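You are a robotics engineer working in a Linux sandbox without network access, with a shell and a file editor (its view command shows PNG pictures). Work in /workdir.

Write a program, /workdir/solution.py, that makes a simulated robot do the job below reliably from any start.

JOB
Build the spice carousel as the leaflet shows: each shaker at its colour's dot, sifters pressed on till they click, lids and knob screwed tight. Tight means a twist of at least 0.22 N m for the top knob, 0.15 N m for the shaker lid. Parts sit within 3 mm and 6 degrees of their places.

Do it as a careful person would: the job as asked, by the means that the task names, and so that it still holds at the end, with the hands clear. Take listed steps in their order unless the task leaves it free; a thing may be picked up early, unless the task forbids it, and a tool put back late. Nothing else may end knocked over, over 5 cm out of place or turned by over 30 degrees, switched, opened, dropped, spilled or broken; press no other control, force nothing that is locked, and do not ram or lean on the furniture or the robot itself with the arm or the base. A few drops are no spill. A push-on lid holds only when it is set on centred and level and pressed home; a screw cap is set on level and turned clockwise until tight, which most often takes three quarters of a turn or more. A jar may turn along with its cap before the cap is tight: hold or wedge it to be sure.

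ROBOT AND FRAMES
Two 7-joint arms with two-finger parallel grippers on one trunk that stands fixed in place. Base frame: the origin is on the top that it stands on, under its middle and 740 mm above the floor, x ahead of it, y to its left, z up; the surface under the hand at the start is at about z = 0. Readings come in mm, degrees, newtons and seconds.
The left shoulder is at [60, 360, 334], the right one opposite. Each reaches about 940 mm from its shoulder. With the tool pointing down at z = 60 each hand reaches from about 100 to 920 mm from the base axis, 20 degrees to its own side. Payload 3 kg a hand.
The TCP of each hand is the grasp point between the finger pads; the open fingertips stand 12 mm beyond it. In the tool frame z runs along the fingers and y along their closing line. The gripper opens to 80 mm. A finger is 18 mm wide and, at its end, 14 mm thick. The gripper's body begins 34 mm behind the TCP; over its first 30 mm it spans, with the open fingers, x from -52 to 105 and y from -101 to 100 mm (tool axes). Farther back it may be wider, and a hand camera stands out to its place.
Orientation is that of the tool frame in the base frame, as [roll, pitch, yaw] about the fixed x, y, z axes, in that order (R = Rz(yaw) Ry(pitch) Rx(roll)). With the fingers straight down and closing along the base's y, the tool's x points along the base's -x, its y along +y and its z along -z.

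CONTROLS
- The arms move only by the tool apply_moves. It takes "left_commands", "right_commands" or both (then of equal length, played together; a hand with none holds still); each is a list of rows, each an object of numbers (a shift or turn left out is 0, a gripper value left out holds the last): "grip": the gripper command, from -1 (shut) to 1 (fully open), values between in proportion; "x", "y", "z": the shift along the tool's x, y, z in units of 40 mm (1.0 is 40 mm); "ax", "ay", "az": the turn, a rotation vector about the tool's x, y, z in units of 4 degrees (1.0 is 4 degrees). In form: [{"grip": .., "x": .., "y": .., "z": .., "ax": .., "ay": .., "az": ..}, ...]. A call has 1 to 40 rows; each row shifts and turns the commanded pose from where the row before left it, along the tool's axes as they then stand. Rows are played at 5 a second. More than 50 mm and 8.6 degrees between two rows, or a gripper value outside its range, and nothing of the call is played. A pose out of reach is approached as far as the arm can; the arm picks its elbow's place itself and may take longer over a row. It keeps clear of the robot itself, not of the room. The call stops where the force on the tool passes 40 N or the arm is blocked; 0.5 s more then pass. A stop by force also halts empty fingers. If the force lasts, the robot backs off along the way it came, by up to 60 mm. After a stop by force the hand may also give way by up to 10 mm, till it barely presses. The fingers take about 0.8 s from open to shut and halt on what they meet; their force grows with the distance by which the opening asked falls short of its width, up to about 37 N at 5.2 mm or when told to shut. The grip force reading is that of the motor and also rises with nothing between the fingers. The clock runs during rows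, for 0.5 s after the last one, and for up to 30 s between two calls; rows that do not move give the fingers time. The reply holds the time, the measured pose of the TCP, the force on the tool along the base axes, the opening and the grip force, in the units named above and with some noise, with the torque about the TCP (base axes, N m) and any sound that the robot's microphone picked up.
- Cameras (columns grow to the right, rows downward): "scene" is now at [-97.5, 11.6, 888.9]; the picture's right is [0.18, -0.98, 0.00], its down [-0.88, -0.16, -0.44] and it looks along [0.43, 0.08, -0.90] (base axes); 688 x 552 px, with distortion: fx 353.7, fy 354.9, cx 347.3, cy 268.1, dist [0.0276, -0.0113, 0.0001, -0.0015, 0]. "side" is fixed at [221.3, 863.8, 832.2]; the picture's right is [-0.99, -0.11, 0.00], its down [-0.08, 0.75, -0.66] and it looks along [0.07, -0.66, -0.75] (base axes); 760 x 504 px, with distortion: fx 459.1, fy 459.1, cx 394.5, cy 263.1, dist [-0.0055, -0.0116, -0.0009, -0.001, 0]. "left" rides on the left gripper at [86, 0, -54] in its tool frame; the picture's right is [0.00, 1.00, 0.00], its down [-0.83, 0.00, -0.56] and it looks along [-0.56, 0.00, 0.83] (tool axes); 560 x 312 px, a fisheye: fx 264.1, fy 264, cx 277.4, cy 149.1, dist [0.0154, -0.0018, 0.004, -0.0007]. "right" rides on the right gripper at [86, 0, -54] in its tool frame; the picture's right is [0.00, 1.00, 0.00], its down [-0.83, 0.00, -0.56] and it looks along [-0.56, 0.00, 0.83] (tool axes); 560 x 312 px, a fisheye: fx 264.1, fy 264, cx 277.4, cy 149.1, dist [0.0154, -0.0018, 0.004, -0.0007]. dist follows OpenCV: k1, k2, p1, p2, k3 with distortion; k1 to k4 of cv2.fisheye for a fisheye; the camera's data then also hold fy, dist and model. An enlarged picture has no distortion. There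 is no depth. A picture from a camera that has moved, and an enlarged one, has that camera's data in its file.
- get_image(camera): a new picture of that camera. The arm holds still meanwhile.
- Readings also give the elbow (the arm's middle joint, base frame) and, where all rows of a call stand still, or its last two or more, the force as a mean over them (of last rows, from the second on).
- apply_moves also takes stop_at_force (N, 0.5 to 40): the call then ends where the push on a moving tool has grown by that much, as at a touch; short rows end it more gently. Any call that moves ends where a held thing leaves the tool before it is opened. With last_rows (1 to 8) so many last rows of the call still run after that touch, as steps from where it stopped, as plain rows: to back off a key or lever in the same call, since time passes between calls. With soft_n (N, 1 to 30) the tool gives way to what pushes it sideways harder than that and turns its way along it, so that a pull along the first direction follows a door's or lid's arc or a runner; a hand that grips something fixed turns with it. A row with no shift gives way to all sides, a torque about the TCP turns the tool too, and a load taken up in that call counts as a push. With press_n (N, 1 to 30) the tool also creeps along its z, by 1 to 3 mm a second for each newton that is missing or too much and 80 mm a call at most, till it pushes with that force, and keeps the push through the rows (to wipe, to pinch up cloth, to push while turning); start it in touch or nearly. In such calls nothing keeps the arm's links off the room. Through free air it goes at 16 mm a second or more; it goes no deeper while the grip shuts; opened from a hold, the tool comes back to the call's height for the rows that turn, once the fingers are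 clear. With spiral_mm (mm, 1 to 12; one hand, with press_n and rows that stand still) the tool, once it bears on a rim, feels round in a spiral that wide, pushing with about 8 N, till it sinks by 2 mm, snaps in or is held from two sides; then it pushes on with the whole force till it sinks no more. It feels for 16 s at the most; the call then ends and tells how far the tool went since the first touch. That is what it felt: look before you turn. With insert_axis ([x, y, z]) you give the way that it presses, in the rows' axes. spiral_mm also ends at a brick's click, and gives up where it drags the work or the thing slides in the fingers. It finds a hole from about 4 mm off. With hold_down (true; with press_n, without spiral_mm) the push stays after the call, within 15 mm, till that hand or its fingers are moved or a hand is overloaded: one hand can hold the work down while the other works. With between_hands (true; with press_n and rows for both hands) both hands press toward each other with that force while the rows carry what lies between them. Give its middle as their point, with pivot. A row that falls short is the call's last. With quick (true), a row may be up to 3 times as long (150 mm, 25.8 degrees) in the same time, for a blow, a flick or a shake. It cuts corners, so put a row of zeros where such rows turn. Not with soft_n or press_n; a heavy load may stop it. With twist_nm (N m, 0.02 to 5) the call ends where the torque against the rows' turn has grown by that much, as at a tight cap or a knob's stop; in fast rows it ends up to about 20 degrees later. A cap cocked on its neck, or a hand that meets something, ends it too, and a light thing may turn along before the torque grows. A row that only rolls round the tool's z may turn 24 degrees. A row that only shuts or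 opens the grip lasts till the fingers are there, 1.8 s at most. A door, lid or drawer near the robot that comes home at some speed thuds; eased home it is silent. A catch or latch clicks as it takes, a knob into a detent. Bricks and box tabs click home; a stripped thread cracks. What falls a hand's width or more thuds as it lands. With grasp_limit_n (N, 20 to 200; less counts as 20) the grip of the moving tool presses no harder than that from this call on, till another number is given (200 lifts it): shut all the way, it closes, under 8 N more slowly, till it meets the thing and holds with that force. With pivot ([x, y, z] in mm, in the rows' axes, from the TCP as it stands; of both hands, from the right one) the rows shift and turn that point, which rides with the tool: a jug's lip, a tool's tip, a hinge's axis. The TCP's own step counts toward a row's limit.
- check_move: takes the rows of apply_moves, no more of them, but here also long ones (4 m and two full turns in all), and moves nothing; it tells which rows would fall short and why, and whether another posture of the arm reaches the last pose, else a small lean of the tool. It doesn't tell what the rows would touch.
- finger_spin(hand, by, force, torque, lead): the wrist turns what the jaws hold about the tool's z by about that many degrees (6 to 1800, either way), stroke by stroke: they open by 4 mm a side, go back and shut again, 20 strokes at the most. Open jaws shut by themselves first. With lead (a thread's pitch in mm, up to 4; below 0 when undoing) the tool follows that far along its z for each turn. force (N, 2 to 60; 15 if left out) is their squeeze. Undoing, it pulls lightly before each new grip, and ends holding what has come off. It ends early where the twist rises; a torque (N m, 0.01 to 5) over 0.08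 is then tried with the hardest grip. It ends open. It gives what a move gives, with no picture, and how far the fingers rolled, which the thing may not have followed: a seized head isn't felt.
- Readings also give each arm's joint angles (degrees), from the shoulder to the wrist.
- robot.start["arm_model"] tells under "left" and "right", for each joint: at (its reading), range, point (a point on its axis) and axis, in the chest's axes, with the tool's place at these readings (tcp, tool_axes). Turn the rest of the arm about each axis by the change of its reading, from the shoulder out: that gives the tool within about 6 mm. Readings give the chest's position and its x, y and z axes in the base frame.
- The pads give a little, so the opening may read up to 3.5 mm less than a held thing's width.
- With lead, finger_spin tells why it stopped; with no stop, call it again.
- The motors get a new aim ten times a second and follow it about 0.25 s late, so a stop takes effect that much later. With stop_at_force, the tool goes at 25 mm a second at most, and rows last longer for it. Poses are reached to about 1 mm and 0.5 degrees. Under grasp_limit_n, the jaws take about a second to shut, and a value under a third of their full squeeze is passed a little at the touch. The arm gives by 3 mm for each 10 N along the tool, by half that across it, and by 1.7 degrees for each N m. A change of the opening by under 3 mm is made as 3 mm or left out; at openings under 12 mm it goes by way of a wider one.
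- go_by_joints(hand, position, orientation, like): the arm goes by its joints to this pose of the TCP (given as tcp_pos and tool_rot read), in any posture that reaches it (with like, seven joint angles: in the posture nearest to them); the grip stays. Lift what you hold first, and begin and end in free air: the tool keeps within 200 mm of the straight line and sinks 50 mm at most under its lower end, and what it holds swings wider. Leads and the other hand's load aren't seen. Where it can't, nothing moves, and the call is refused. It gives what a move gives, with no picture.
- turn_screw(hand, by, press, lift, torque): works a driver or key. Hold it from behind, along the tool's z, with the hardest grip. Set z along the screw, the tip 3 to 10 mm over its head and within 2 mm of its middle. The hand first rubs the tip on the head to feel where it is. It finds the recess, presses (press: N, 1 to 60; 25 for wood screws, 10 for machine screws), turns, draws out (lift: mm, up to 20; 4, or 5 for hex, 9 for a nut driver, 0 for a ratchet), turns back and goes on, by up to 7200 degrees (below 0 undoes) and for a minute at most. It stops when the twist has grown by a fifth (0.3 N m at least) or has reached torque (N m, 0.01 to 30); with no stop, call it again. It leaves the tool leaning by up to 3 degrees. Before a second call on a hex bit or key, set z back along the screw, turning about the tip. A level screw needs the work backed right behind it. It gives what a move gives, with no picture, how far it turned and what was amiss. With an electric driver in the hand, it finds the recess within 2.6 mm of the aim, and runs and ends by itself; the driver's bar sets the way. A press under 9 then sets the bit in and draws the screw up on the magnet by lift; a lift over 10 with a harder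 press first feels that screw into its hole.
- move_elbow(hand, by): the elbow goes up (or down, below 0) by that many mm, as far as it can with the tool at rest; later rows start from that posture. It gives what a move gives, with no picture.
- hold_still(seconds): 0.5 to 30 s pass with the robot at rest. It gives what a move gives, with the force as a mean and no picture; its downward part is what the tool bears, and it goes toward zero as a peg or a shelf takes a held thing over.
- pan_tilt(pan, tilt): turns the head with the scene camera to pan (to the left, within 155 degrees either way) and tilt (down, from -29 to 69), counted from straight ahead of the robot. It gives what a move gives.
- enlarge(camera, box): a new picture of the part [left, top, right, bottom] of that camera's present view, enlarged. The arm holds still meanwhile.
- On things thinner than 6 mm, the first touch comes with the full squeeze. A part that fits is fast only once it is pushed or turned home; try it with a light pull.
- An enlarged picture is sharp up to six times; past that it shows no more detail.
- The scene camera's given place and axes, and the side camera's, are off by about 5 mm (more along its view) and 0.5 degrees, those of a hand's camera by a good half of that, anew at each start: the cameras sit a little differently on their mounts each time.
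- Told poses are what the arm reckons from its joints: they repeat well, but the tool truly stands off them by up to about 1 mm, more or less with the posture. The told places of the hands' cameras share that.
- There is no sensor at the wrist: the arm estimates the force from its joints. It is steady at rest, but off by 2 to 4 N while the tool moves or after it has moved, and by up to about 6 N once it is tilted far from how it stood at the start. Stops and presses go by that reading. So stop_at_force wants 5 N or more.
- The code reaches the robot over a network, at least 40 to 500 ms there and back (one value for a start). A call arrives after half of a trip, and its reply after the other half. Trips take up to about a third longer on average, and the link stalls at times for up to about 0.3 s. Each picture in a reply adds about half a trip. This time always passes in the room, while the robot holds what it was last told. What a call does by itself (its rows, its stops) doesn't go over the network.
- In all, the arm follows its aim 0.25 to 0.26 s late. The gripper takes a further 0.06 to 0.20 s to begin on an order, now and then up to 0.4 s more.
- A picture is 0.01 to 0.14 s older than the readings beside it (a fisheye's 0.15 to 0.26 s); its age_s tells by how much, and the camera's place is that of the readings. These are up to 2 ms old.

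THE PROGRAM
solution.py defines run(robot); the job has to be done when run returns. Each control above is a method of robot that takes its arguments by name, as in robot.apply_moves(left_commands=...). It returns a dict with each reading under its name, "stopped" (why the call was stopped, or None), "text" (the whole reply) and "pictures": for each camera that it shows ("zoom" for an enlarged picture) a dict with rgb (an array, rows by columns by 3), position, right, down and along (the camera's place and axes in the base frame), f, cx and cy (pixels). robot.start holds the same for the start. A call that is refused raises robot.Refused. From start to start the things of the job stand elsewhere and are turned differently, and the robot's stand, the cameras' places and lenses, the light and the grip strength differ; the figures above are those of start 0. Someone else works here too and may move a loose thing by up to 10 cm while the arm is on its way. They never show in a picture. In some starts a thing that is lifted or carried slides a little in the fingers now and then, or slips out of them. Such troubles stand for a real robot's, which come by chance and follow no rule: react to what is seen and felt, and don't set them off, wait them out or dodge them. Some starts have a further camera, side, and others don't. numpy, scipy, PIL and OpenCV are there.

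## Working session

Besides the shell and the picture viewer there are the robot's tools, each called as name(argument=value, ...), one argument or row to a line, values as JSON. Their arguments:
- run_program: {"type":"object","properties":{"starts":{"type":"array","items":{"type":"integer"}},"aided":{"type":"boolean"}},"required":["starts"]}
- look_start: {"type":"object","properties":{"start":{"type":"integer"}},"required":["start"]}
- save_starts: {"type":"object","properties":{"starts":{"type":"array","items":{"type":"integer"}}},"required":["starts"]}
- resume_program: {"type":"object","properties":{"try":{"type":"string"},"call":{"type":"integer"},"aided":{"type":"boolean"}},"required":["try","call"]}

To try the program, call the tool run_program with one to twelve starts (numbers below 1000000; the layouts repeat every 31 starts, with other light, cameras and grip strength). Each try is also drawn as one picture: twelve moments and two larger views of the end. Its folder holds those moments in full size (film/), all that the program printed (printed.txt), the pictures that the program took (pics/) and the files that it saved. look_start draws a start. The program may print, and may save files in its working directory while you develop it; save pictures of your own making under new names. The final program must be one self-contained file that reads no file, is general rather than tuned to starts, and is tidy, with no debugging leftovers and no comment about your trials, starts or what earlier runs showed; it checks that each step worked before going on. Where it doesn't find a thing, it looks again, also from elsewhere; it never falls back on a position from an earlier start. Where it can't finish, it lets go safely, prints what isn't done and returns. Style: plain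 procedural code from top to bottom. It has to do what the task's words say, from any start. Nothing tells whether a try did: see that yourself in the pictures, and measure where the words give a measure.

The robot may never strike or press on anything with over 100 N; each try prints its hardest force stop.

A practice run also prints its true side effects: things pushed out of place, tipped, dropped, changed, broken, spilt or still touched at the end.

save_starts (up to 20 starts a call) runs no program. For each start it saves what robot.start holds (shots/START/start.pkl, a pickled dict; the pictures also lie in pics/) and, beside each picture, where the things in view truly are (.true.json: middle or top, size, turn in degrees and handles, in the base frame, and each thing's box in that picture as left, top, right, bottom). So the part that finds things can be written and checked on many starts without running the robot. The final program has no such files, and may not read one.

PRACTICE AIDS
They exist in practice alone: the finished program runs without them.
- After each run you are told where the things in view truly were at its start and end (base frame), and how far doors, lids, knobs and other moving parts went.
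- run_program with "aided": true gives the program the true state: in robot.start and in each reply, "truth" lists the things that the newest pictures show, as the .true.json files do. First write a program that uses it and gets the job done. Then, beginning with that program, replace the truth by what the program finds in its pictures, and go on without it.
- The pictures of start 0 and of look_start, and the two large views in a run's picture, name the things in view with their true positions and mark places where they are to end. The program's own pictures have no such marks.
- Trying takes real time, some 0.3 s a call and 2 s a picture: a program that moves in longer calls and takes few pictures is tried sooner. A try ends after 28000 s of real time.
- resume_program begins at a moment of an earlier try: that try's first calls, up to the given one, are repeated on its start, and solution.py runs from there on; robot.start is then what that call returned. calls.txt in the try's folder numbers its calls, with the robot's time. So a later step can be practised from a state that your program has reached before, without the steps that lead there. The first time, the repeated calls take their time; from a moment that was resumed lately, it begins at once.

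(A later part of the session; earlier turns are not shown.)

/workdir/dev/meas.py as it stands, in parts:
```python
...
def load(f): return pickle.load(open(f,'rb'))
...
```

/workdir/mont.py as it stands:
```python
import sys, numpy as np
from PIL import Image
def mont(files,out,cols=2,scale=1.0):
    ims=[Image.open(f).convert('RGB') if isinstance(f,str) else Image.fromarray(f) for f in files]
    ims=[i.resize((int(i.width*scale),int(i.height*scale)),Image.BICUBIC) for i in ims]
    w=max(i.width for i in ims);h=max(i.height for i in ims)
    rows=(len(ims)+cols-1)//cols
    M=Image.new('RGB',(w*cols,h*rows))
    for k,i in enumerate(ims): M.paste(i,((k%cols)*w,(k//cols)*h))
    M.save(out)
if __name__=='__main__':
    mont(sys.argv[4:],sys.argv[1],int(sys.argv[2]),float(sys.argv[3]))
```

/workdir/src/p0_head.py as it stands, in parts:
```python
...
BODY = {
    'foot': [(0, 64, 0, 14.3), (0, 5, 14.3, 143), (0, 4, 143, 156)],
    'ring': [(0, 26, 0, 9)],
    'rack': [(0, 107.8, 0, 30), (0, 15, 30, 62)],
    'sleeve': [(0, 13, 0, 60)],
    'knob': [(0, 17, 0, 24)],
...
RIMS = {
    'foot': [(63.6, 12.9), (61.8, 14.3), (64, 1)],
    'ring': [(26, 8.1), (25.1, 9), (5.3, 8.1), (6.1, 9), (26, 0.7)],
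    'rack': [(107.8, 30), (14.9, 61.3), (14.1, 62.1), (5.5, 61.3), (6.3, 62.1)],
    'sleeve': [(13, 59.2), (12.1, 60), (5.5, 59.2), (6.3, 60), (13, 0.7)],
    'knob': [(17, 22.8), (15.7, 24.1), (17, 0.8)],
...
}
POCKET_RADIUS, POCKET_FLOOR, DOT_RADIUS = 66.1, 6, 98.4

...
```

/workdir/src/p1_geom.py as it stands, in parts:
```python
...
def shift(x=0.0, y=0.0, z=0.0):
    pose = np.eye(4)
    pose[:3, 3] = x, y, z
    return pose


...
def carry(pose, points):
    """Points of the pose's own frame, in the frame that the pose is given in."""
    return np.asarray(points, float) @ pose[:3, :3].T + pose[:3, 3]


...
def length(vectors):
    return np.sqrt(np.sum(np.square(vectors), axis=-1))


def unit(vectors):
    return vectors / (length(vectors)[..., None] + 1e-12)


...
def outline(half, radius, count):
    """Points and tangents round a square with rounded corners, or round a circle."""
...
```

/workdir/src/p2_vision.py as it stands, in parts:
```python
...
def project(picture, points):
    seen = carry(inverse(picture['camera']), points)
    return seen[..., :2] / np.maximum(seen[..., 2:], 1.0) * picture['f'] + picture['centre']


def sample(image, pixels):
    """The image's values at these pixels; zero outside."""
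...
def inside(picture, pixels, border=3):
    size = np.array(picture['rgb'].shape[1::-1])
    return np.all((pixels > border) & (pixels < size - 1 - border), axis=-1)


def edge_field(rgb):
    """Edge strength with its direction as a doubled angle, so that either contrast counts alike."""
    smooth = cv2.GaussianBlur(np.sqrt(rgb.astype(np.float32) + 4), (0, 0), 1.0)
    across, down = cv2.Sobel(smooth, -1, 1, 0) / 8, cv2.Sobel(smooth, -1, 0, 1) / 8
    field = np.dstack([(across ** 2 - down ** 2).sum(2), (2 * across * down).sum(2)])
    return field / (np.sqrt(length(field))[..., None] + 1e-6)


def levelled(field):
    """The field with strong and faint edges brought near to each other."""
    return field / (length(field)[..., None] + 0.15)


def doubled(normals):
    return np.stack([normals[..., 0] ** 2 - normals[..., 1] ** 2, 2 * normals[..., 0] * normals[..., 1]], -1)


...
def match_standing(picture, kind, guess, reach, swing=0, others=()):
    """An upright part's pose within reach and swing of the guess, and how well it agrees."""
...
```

View /workdir/v/a.png

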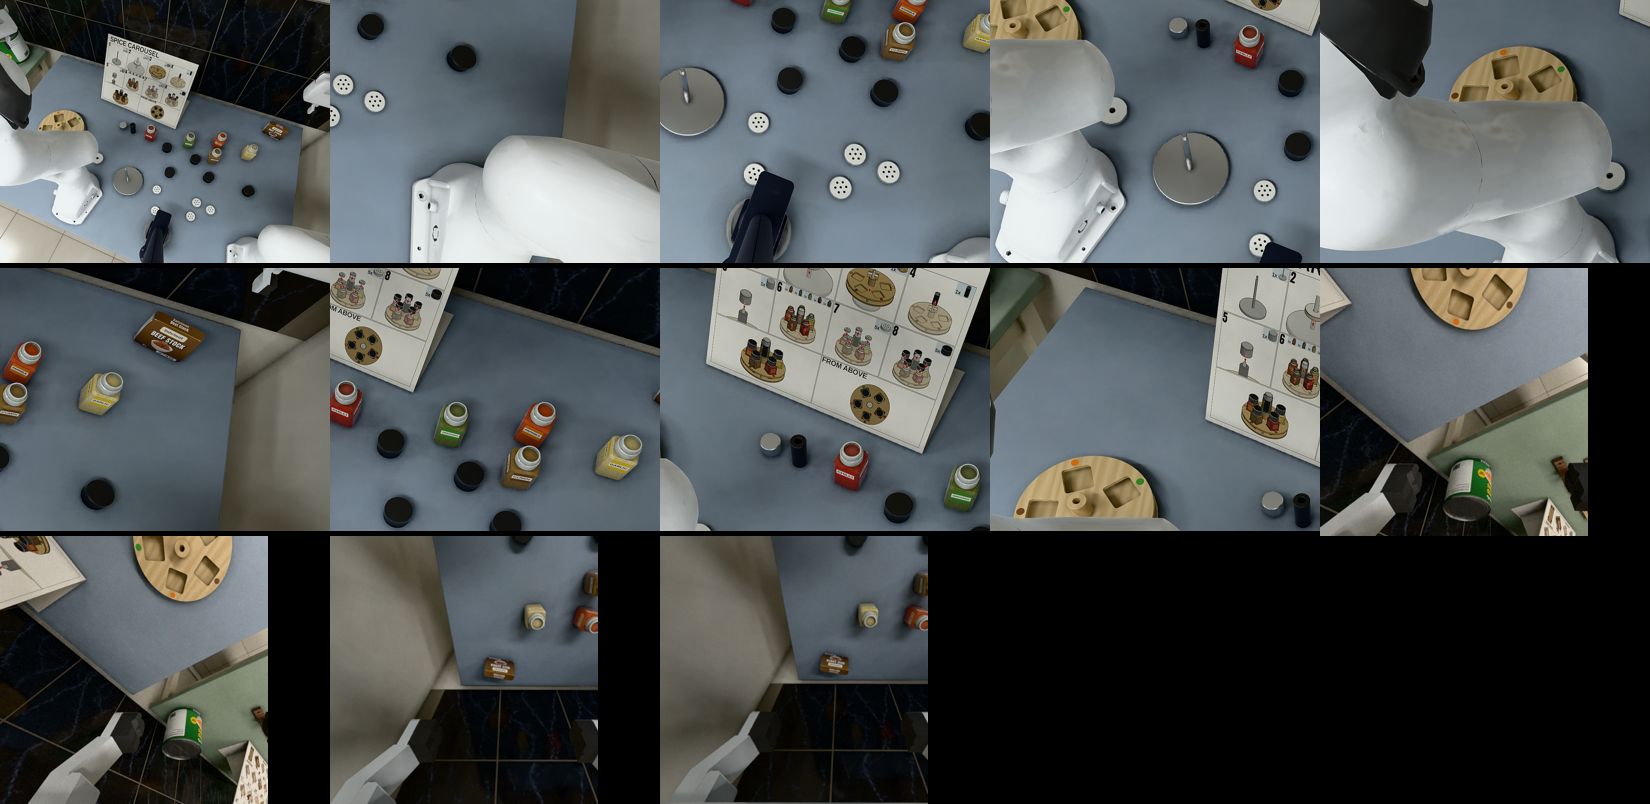

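```bash
cd /workdir && cat > src/p4_find.py <<'E'
# ---------------------------------------------------------------- finding things

def plan_view(picture, height, step=1.0):
    """The picture redrawn on a level plane: colours, what is in view, and each cell's place."""
    x, y = np.meshgrid(np.arange(*TABLE_X, 20.0), np.arange(*TABLE_Y, 20.0), indexing='ij')
    shown = inside(picture, project(picture, np.dstack([x, y, 0 * x + height])))
    if not shown.any():
        shown[0, 0] = True
    x, y = np.meshgrid(np.arange(x[shown].min() - 20, x[shown].max() + 20, step),
                       np.arange(y[shown].min() - 20, y[shown].max() + 20, step), indexing='ij')
    places = np.dstack([x, y, 0 * x + height])
    pixels = project(picture, places).astype(np.float32)
    scale = picture['f'] / max(picture['camera'][2, 3] - height, 50)
    smooth = cv2.GaussianBlur(picture['rgb'], (0, 0), max(0.3, 0.35 * scale * step))
    colours = cv2.remap(smooth, pixels, None, cv2.INTER_LINEAR, borderMode=cv2.BORDER_REPLICATE)
    return colours, inside(picture, pixels), places


def round_edges(view, radius):
    """Places in a plan view round which an edge runs at this radius."""
    field, shown, places = view
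    span = np.arange(-int(radius + 4), int(radius + 4) + 1)
    offsets = np.dstack(np.meshgrid(span, span)).astype(np.float32)
    band = np.exp(-((length(offsets) - radius) / (1 + radius / 70)) ** 2 / 2)
    kernel = doubled(unit(offsets)) * (band / band.sum())[..., None]
    worth = sum(cv2.filter2D(field[..., part] * shown, -1, kernel[..., part], borderType=cv2.BORDER_CONSTANT)
                for part in (0, 1))
    peaks = (worth == cv2.dilate(worth, np.ones((15, 15)))) & (worth > 0.27)
    return places[peaks][np.argsort(-worth[peaks])[:12]]


def colours_at(picture, points):
    pixels = project(picture, points)
    return sample(picture['rgb'], pixels)[inside(picture, pixels)].astype(float) + 2


def colour_round(picture, pose, radii, height):
    """The median colour on circles round a part's axis."""
    points = np.vstack([outline(0, radius, 24)[0] + [0, 0, height] for radius in radii])
    colours = colours_at(picture, carry(pose, points))
    return np.median(colours, 0) if len(colours) else np.ones(3)


def tint(colours):
    """Red against green and green against blue, as logarithms."""
    return -np.diff(np.log(colours), axis=-1)


def table_colour(picture):
    """The commonest colour on the bluish side of what lies where the table is."""
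    colours, shown, _ = plan_view(picture, 0, 6.0)
    colours = colours[shown].astype(float) + 2
    colours = colours[colours.max(1) > 35]
    if len(colours) < 20:
        return np.full(3, 128.0)
    warmth = tint(colours).sum(1)
    return np.median(colours[warmth <= np.percentile(warmth, 25)], 0)


def like_table(colours, table):
    brightness = np.log(colours.mean(-1) / table.mean())
    return (length(tint(colours) - tint(table)) < 0.1) & (brightness > -1.0) & (brightness < 0.45)


E
sed -i 's/^POCKET_RADIUS, POCKET_FLOOR, DOT_RADIUS = 66.1, 6, 98.4/&\nTABLE_X, TABLE_Y = (-40, 820), (-700, 900)   # where parts are looked for/' src/p0_head.py
cat >> dev/off.py <<'E'
def truth_of(s):
    seen = {}
    for f in glob.glob(f'/workdir/shots/{s}/pics/*.true.json'):
        for t in json.load(open(f))['things']: seen[(t['name'], tuple(t['centre']))] = t
    short = {'carousel foot': 'foot', 'glide ring': 'ring', 'jar rack': 'rack', 'handle sleeve': 'sleeve', 'top knob': 'knob', 'shaker lid': 'lid', 'sifter': 'sifter'}
    return [(short.get(n, 'shaker'), n.split()[0], np.array(c[:2]), t['yaw']) for (n, c), t in seen.items()]
def survey_of(s):
    d = pickle.load(open(sorted(glob.glob('/workdir/runs/*_start%d/survey.pkl' % s))[-1], 'rb'))
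    for p in d['pics']: p['field'] = edge_field(p['rgb'])
    return d
E
cat > /tmp/t4.py <<'E'
exec(open('/workdir/dev/off.py').read())
rows=[]
for s in (0,2,3,5,8,13):
    d=survey_of(s); tr=truth_of(s); t0=time.time()
    for i,pic in enumerate(d['pics'][1:]):
        table=table_colour(pic)
        for kind in BODY:
            r,z=RIMS[kind][0]
            col,shown,places=plan_view(pic,z)
            for p in round_edges((levelled(edge_field(col)),shown,places),r):
                g=shift(p[0],p[1])
                near=min(tr,key=lambda t:length(t[2]-p[:2])); dist=length(near[2]-p[:2])
                ok=near[0]==kind and dist<22
                top=BODY[kind][-1][3]
                R=BODY[kind][0][0]+BODY[kind][0][1]
                sur=colours_at(pic,carry(g,outline(0,R*1.15+10,36)[0]))
                fr=like_table(sur,table).mean() if len(sur) else 0
                if fr<0.15 and not ok: continue
                pose,ag=match_standing(pic,kind,g,4,{'shaker':45,'rack':36}.get(kind,0))
                c1=colour_round(pic,pose,[0.8*r,0.85*r] ,z+.5); c0=colour_round(pic,pose,[0.5,1],z+.5)
                rows.append((kind,ok,s,i,pose[:2,3],ag,fr,c1.mean()/table.mean(),c0.mean()/table.mean(),tint(c1)-tint(table),near[1] if dist<40 else '-',dist))
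    print(s,time.time()-t0)
pickle.dump(rows,open('/tmp/rows.pkl','wb'))
for kind in BODY:
    good=[r for r in rows if r[0]==kind and r[1]]; bad=[r for r in rows if r[0]==kind and not r[1] and r[5]>0.4]
    if good:
        A=np.array([[r[5],r[6],r[7],r[8],*r[9],r[11]] for r in good]); print(kind,len(good),'min',A.min(0),'med',np.median(A,0),'max',A.max(0))
    by={}
    for r in bad: by.setdefault(r[10],[]).append([r[5],r[6],r[7],r[8],*r[9]])
    for k,v in by.items(): print('     false on',k,len(v),np.min(v,0),np.max(v,0))
E
python3 /tmp/t4.py
```

```text
0 30.512885570526123
2 30.60586977005005
3 32.43070030212402
5 35.56192898750305
8 33.81475877761841
13 35.782899379730225
foot 16 min [0.55 0.78 1.04 0.01 0.1  0.15 5.1 ] med [0.74 1.   1.16 1.32 0.13 0.16 7.81] max [ 0.77  1.    1.31  1.68  0.15  0.19 16.16]
     false on - 4 [0.41 0.35 0.82 0.92 0.17 0.4 ] [0.5  0.81 1.72 1.76 0.27 0.84]
ring 14 min [0.65 0.69 1.48 0.04 0.09 0.12 3.61] med [0.9  1.   1.89 0.39 0.12 0.13 9.14] max [ 0.92  1.    2.19  0.66  0.14  0.14 18.38]
     false on - 127 [ 0.4   0.17  0.12  0.01 -0.57 -0.19] [0.81 1.   2.06 2.29 0.6  0.46]
     false on cumin 22 [0.4  0.53 0.38 0.38 0.11 0.11] [0.57 0.94 1.59 2.28 0.4  0.92]
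     false on shaker 62 [ 0.49  0.86  0.16  0.01 -0.34 -0.2 ] [0.72 1.   0.37 0.29 0.28 0.33]
     false on sifter 9 [ 0.4   0.72  0.97  0.01 -0.01 -0.01] [0.68 1.   2.   2.29 0.11 0.13]
     false on top 19 [ 0.41  0.78  0.56  1.03 -0.1  -0.05] [0.56 1.   1.   1.32 0.1  0.11]
     false on garlic 25 [0.4  0.61 0.85 0.46 0.09 0.23] [0.53 0.89 1.56 1.69 0.22 0.61]
     false on chilli 10 [0.4  0.67 0.43 0.47 0.22 0.03] [0.49 0.83 0.98 1.89 1.39 0.66]
     false on paprika 13 [0.4  0.52 0.43 0.01 0.12 0.04] [0.61 1.   1.47 2.17 0.91 0.78]
     false on oregano 3 [0.41 0.75 0.86 0.62 0.02 0.06] [0.44 0.81 1.27 0.78 0.08 0.29]
rack 34 min [0.19 0.39 0.9  0.01 0.15 0.28 2.  ] med [ 0.76  0.77  1.45  1.11  0.27  0.44 10.05] max [ 0.9   1.    1.77  1.65  0.31  0.5  21.93]
sleeve 22 min [ 0.21  0.71  0.14  0.02 -0.52 -0.24  6.71] med [ 0.84  0.83  0.2   0.03  0.09  0.25 14.32] max [ 0.86  0.89  0.27  0.18  0.27  0.37 18.68]
     false on - 19 [ 0.41  0.39  0.21  0.09 -0.38 -0.04] [0.63 0.95 0.63 0.6  0.59 0.82]
     false on garlic 2 [ 0.42  0.56  0.65  0.58 -0.01  0.03] [ 0.43  0.56  0.67  0.59 -0.01  0.03]
     false on sifter 6 [0.4  0.33 1.32 0.01 0.07 0.07] [0.53 0.86 2.16 2.24 0.12 0.13]
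     false on oregano 1 [0.43 0.17 0.64 0.82 0.08 0.9 ] [0.43 0.17 0.64 0.82 0.08 0.9 ]
knob 23 min [ 0.25  0.64  0.7   1.03 -0.06 -0.02  3.  ] med [ 0.69  0.83  1.18  1.24  0.13  0.16 11.18] max [ 0.76  1.    1.41  1.73  0.15  0.19 17.46]
     false on sifter 35 [0.45 0.63 1.61 0.01 0.08 0.12] [0.89 1.   2.39 0.54 0.14 0.14]
     false on - 108 [ 0.4   0.17  0.1   0.01 -0.66 -0.22] [0.81 1.   2.27 1.45 0.41 0.57]
     false on cumin 17 [0.43 0.22 0.48 0.01 0.03 0.07] [0.75 0.72 2.13 0.95 0.45 0.84]
     false on handle 15 [ 0.41  0.64  0.18  0.02 -0.37 -0.23] [0.53 1.   0.32 0.21 0.22 0.25]
     false on shaker 21 [0.4  0.62 0.15 0.15 0.07 0.08] [0.63 1.   0.29 0.29 0.27 0.36]
     false on glide 6 [0.4  0.58 1.47 1.48 0.09 0.12] [0.43 0.67 2.18 2.19 0.13 0.14]
     false on paprika 9 [0.43 0.25 0.63 0.69 0.15 0.15] [0.74 0.61 1.99 1.44 1.03 1.78]
     false on garlic 13 [0.45 0.25 1.09 1.26 0.1  0.19] [0.75 0.61 1.92 1.72 0.22 0.51]
     false on chilli 7 [0.71 0.21 1.66 0.69 0.11 0.12] [0.77 0.5  2.11 0.87 0.17 0.15]
     false on oregano 3 [0.7  0.47 1.73 0.78 0.1  0.14] [0.72 0.5  2.05 0.88 0.11 0.2 ]
shaker 100 min [0.31 0.37 0.74 0.01 0.06 0.13 1.41] med [0.77 0.69 1.08 0.85 0.18 0.23 9.95] max [ 0.83  0.75  1.72  2.03  0.5   0.39 21.59]
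     false on sifter 35 [0.4  0.3  1.63 0.01 0.09 0.12] [0.6  0.9  2.4  2.19 0.15 0.14]
     false on - 57 [ 0.4   0.17  0.17  0.01 -0.14 -0.03] [0.57 1.   2.29 2.26 0.33 0.52]
     false on shaker 11 [0.41 0.62 0.2  0.2  0.09 0.19] [0.44 0.78 0.29 0.29 0.27 0.29]
     false on top 1 [0.41 0.86 1.27 1.27 0.13 0.16] [0.41 0.86 1.27 1.27 0.13 0.16]
sifter 36 min [0.38 0.52 1.61 0.01 0.08 0.12 2.24] med [0.88 1.   2.05 0.1  0.12 0.13 9.43] max [ 0.93  1.    2.38  0.35  0.14  0.15 14.32]
     false on - 112 [ 0.4   0.32  0.13  0.01 -0.53 -0.19] [0.89 1.   2.27 1.49 0.85 0.87]
     false on handle 14 [ 0.42  0.69  0.17  0.11 -0.4  -0.2 ] [0.55 1.   0.31 0.22 0.17 0.15]
     false on top 20 [0.58 1.   1.04 1.03 0.11 0.15] [0.74 1.   1.4  1.4  0.15 0.19]
     false on cumin 11 [0.4  0.17 0.59 0.63 0.1  0.14] [0.72 0.67 2.04 1.42 0.43 0.85]
     false on garlic 13 [0.4  0.39 1.06 1.2  0.11 0.19] [0.72 0.75 1.55 1.67 0.22 0.54]
     false on paprika 15 [0.4  0.17 0.41 0.67 0.1  0.12] [0.69 1.   2.13 1.77 1.12 1.4 ]
     false on shaker 12 [ 0.4   0.67  0.15  0.01 -0.5   0.07] [0.61 1.   0.29 0.29 0.27 0.37]
     false on chilli 7 [0.64 0.46 1.27 0.61 0.07 0.13] [0.7  0.61 1.66 0.84 0.11 0.16]
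     false on oregano 2 [0.69 0.69 1.59 0.78 0.09 0.14] [0.69 0.69 1.95 0.91 0.11 0.15]
     false on glide 1 [0.4  0.64 1.79 1.79 0.12 0.13] [0.4  0.64 1.79 1.79 0.12 0.13]
lid 75 min [ 0.42  0.61  0.14  0.01 -0.5  -0.03  1.41] med [0.84 1.   0.22 0.22 0.13 0.25 9.85] max [ 0.89  1.    0.29  0.3   0.38  0.43 21.1 ]
     false on - 138 [ 0.41  0.19  0.11  0.01 -0.57 -0.17] [0.88 1.   2.24 2.3  0.47 0.74]
     false on sifter 33 [ 0.44  0.63  0.83  0.01 -0.   -0.01] [0.76 1.   2.13 2.34 0.13 0.13]
     false on cumin 27 [0.41 0.28 0.39 0.39 0.08 0.14] [0.76 0.83 1.78 2.04 0.49 0.91]
     false on top 18 [ 0.41  0.67  0.52  0.01 -0.07 -0.06] [0.61 1.   1.4  1.33 0.13 0.17]
     false on glide 4 [0.4  0.75 1.94 0.74 0.09 0.12] [0.42 1.   2.18 1.42 0.13 0.13]
     false on garlic 25 [0.43 0.17 0.95 0.95 0.09 0.16] [0.66 0.81 1.72 1.84 0.22 0.62]
     false on paprika 27 [0.4  0.25 0.39 0.01 0.11 0.12] [0.7  0.95 1.63 1.33 1.14 1.17]
     false on chilli 20 [ 0.41  0.35  0.43  0.5   0.1  -0.02] [0.73 1.   1.62 1.42 1.53 0.59]
     false on oregano 10 [ 0.42  0.43  0.61  0.58 -0.12  0.14] [0.67 0.75 1.64 0.68 0.1  1.04]
```

```bash
cd /workdir; ls; ls src dev runs; cat src/p0_head.py src/p1_geom.py
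```

```text
dev
mont.py
pics
runs
shots
solution.py
src
start0
v
dev:
base0.py
build.py
exp1.py
exp2.py
exp3.py
exp4.py
exp5.py
explib.py
meas.py
off.py
p

runs:
002_start0
003_start0
004_start0
005_start0
006_start0
007_start6
008_start6
009_start6
010_start6
011_start6
012_start6
013_start6
014_start0
014_start13
014_start2
014_start3
014_start5
014_start8

src:
p0_head.py
p1_geom.py
p2_vision.py
p3_robot.py
p4_find.py
"""Builds the spice carousel: foot, glide ring, rack, sleeve, knob, shakers, sifters, lids.

Lengths are mm and angles degrees. A pose is a 4 x 4 matrix in the base frame; a part's own
frame lies in the middle of its underside.
"""
import itertools

import cv2
import numpy as np
from scipy import ndimage
from scipy.optimize import least_squares
from scipy.spatial.transform import Rotation

HANDS = ('left', 'right')

# Each part as upright prisms: (half the straight side, corner radius, bottom, top).
BODY = {
    'foot': [(0, 64, 0, 14.3), (0, 5, 14.3, 143), (0, 4, 143, 156)],
    'ring': [(0, 26, 0, 9)],
    'rack': [(0, 107.8, 0, 30), (0, 15, 30, 62)],
    'sleeve': [(0, 13, 0, 60)],
    'knob': [(0, 17, 0, 24)],
    'shaker': [(15.5, 6.5, 0, 58), (0, 18, 58, 75.5), (0, 15, 75.5, 83)],
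    'sifter': [(0, 18, 0, 10)],
    'lid': [(0, 21.8, 0, 24.8)],
}
# Round edges that show in pictures: (radius, height).
RIMS = {
    'foot': [(63.6, 12.9), (61.8, 14.3), (64, 1)],
    'ring': [(26, 8.1), (25.1, 9), (5.3, 8.1), (6.1, 9), (26, 0.7)],
    'rack': [(107.8, 30), (14.9, 61.3), (14.1, 62.1), (5.5, 61.3), (6.3, 62.1)],
    'sleeve': [(13, 59.2), (12.1, 60), (5.5, 59.2), (6.3, 60), (13, 0.7)],
    'knob': [(17, 22.8), (15.7, 24.1), (17, 0.8)],
    'shaker': [(14.9, 82.3), (14.2, 83.1), (12.5, 83.1), (18, 74.7), (16.8, 75.8), (18, 63.2)],
    'sifter': [(18, 8.7), (16.8, 10), (18, 0.5), (2, 10)],
    'lid': [(21.6, 23.9), (20.5, 24.8), (21.8, 0.5)],
}
POCKET_RADIUS, POCKET_FLOOR, DOT_RADIUS = 66.1, 6, 98.4
TABLE_X, TABLE_Y = (-40, 820), (-700, 900)   # where parts are looked for

# The hand camera's nominal place in the tool frame.
CAMERA_PLACE, CAMERA_TURN = (86.4, 0, -54.35), (-34.25, 0, 90.08)

bot = {}      # the robot and its newest readings
hands = {}    # for each hand: its arm, camera, commanded pose and what it holds
things = []   # the parts that have been found
room = []     # fixed obstacles


# ---------------------------------------------------------------- geometry

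def shift(x=0.0, y=0.0, z=0.0):
    pose = np.eye(4)
    pose[:3, 3] = x, y, z
    return pose


def turn(x=0.0, y=0.0, z=0.0):
    """The pose that turns by this rotation vector."""
    pose = np.eye(4)
    pose[:3, :3] = cv2.Rodrigues(np.radians([x, y, z], dtype=float))[0]
    return pose


def pose_of(position, angles):
    pose = shift(*position)
    pose[:3, :3] = Rotation.from_euler('xyz', angles, degrees=True).as_matrix()
    return pose


def inverse(pose):
    back = np.eye(4)
    back[:3, :3] = pose[:3, :3].T
    back[:3, 3] = -pose[:3, 3] @ pose[:3, :3]
    return back


def carry(pose, points):
    """Points of the pose's own frame, in the frame that the pose is given in."""
    return np.asarray(points, float) @ pose[:3, :3].T + pose[:3, 3]


def rotation_vector(pose):
    return Rotation.from_matrix(pose[:3, :3]).as_rotvec(degrees=True)


def length(vectors):
    return np.sqrt(np.sum(np.square(vectors), axis=-1))


def unit(vectors):
    return vectors / (length(vectors)[..., None] + 1e-12)


def wrap(angle, period=360):
    return (angle + period / 2) % period - period / 2


def bearing(vector):
    return np.degrees(np.arctan2(vector[1], vector[0]))


def towards(angle):
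    """Level unit vectors with these bearings."""
    angle = np.radians(angle)
    return np.stack([np.cos(angle), np.sin(angle), 0 * angle], -1)


def tilt_of(pose):
    return np.degrees(np.arccos(np.clip(pose[2, 2], -1, 1)))


def upright(pose):
    return shift(*pose[:3, 3]) @ turn(z=bearing(pose[:3, 0]))


def spun(pose, centre, angle):
    """The pose, turned about the vertical through a point."""
    return shift(*centre[:2]) @ turn(z=angle) @ shift(-centre[0], -centre[1]) @ pose


def hand_pose(position, heading, lean=0.0):
    """Fingers down, the camera's side towards the heading and, with lean, lowered."""
    return shift(*position) @ turn(z=heading) @ turn(x=180) @ turn(y=-lean)


def heading_of(pose):
    return bearing(pose[:3, 1]) + 90


def lean_of(pose):
    return np.degrees(np.arctan2(-pose[2, 0], -pose[2, 2]))


def solid(pose, low, high, radius=0.0):
    """A box between two corners, its upright edges rounded outwards by the radius."""
    low, high = np.array(low, float), np.array(high, float)
    return inverse(pose @ shift(*(low + high) / 2)), np.abs(high - low) / 2, radius


def part_solids(kind, pose):
    return [solid(pose, (-half, -half, bottom), (half, half, top), radius)
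            for half, radius, bottom, top in BODY[kind]]


def distance(points, solids):
    """Each point's distance from the nearest solid, negative inside it."""
    nearest = np.full(np.shape(points)[:-1], 1e3)
    for into, half, radius in solids:
        out = np.abs(carry(into, points)) - half
        x, y, z = out[..., 0], out[..., 1], out[..., 2]
        side = np.hypot(np.maximum(x, 0), np.maximum(y, 0)) + np.minimum(np.maximum(x, y), 0) - radius
        away = np.hypot(np.maximum(side, 0), np.maximum(z, 0)) + np.minimum(np.maximum(side, z), 0)
        nearest = np.minimum(nearest, away)
    return nearest


def hand_boxes(gap):
    """The fingers, palm, cable box, camera and wrist as pairs of corners in the tool frame."""
    boxes = [((-23, -101, -46), (23, 101, -34)), ((-30, -101, -105), (30, 101, -46)),
             ((-52, -17, -82), (-30, 17, -45)), ((74, -17, -82), (104, 17, -52)),
             ((88, -17, -52), (96, 17, -50)), ((30, -10, -98), (82, 10, -68)),
             ((-46, -92, -200), (46, 46, -105))]
    for side in (-1, 1):
        for thick, back, front in ((14, 0, 12), (19, -12, 0), (26, -34, -12)):
            boxes.append(((-9.5, side * gap / 2, back), (9.5, side * (gap / 2 + thick), front)))
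    return boxes


def hand_solids(pose, gap):
    return [solid(pose, low, high) for low, high in hand_boxes(gap)]


def outline(half, radius, count):
    """Points and tangents round a square with rounded corners, or round a circle."""
    normal = towards((np.arange(count) + 0.5) * 360 / count)
    points, tangents = radius * normal + half * np.sign(normal), np.cross([0, 0, 1], normal)
    if half:
        sides = towards(np.arange(4) * 90.0).repeat(count, 0)
        along = np.cross([0, 0, 1], sides)
        steps = np.tile(np.linspace(-half, half, count), 4)[:, None]
        points = np.vstack([points, (half + radius) * sides + steps * along])
        tangents = np.vstack([tangents, along])
    return points, tangents
```

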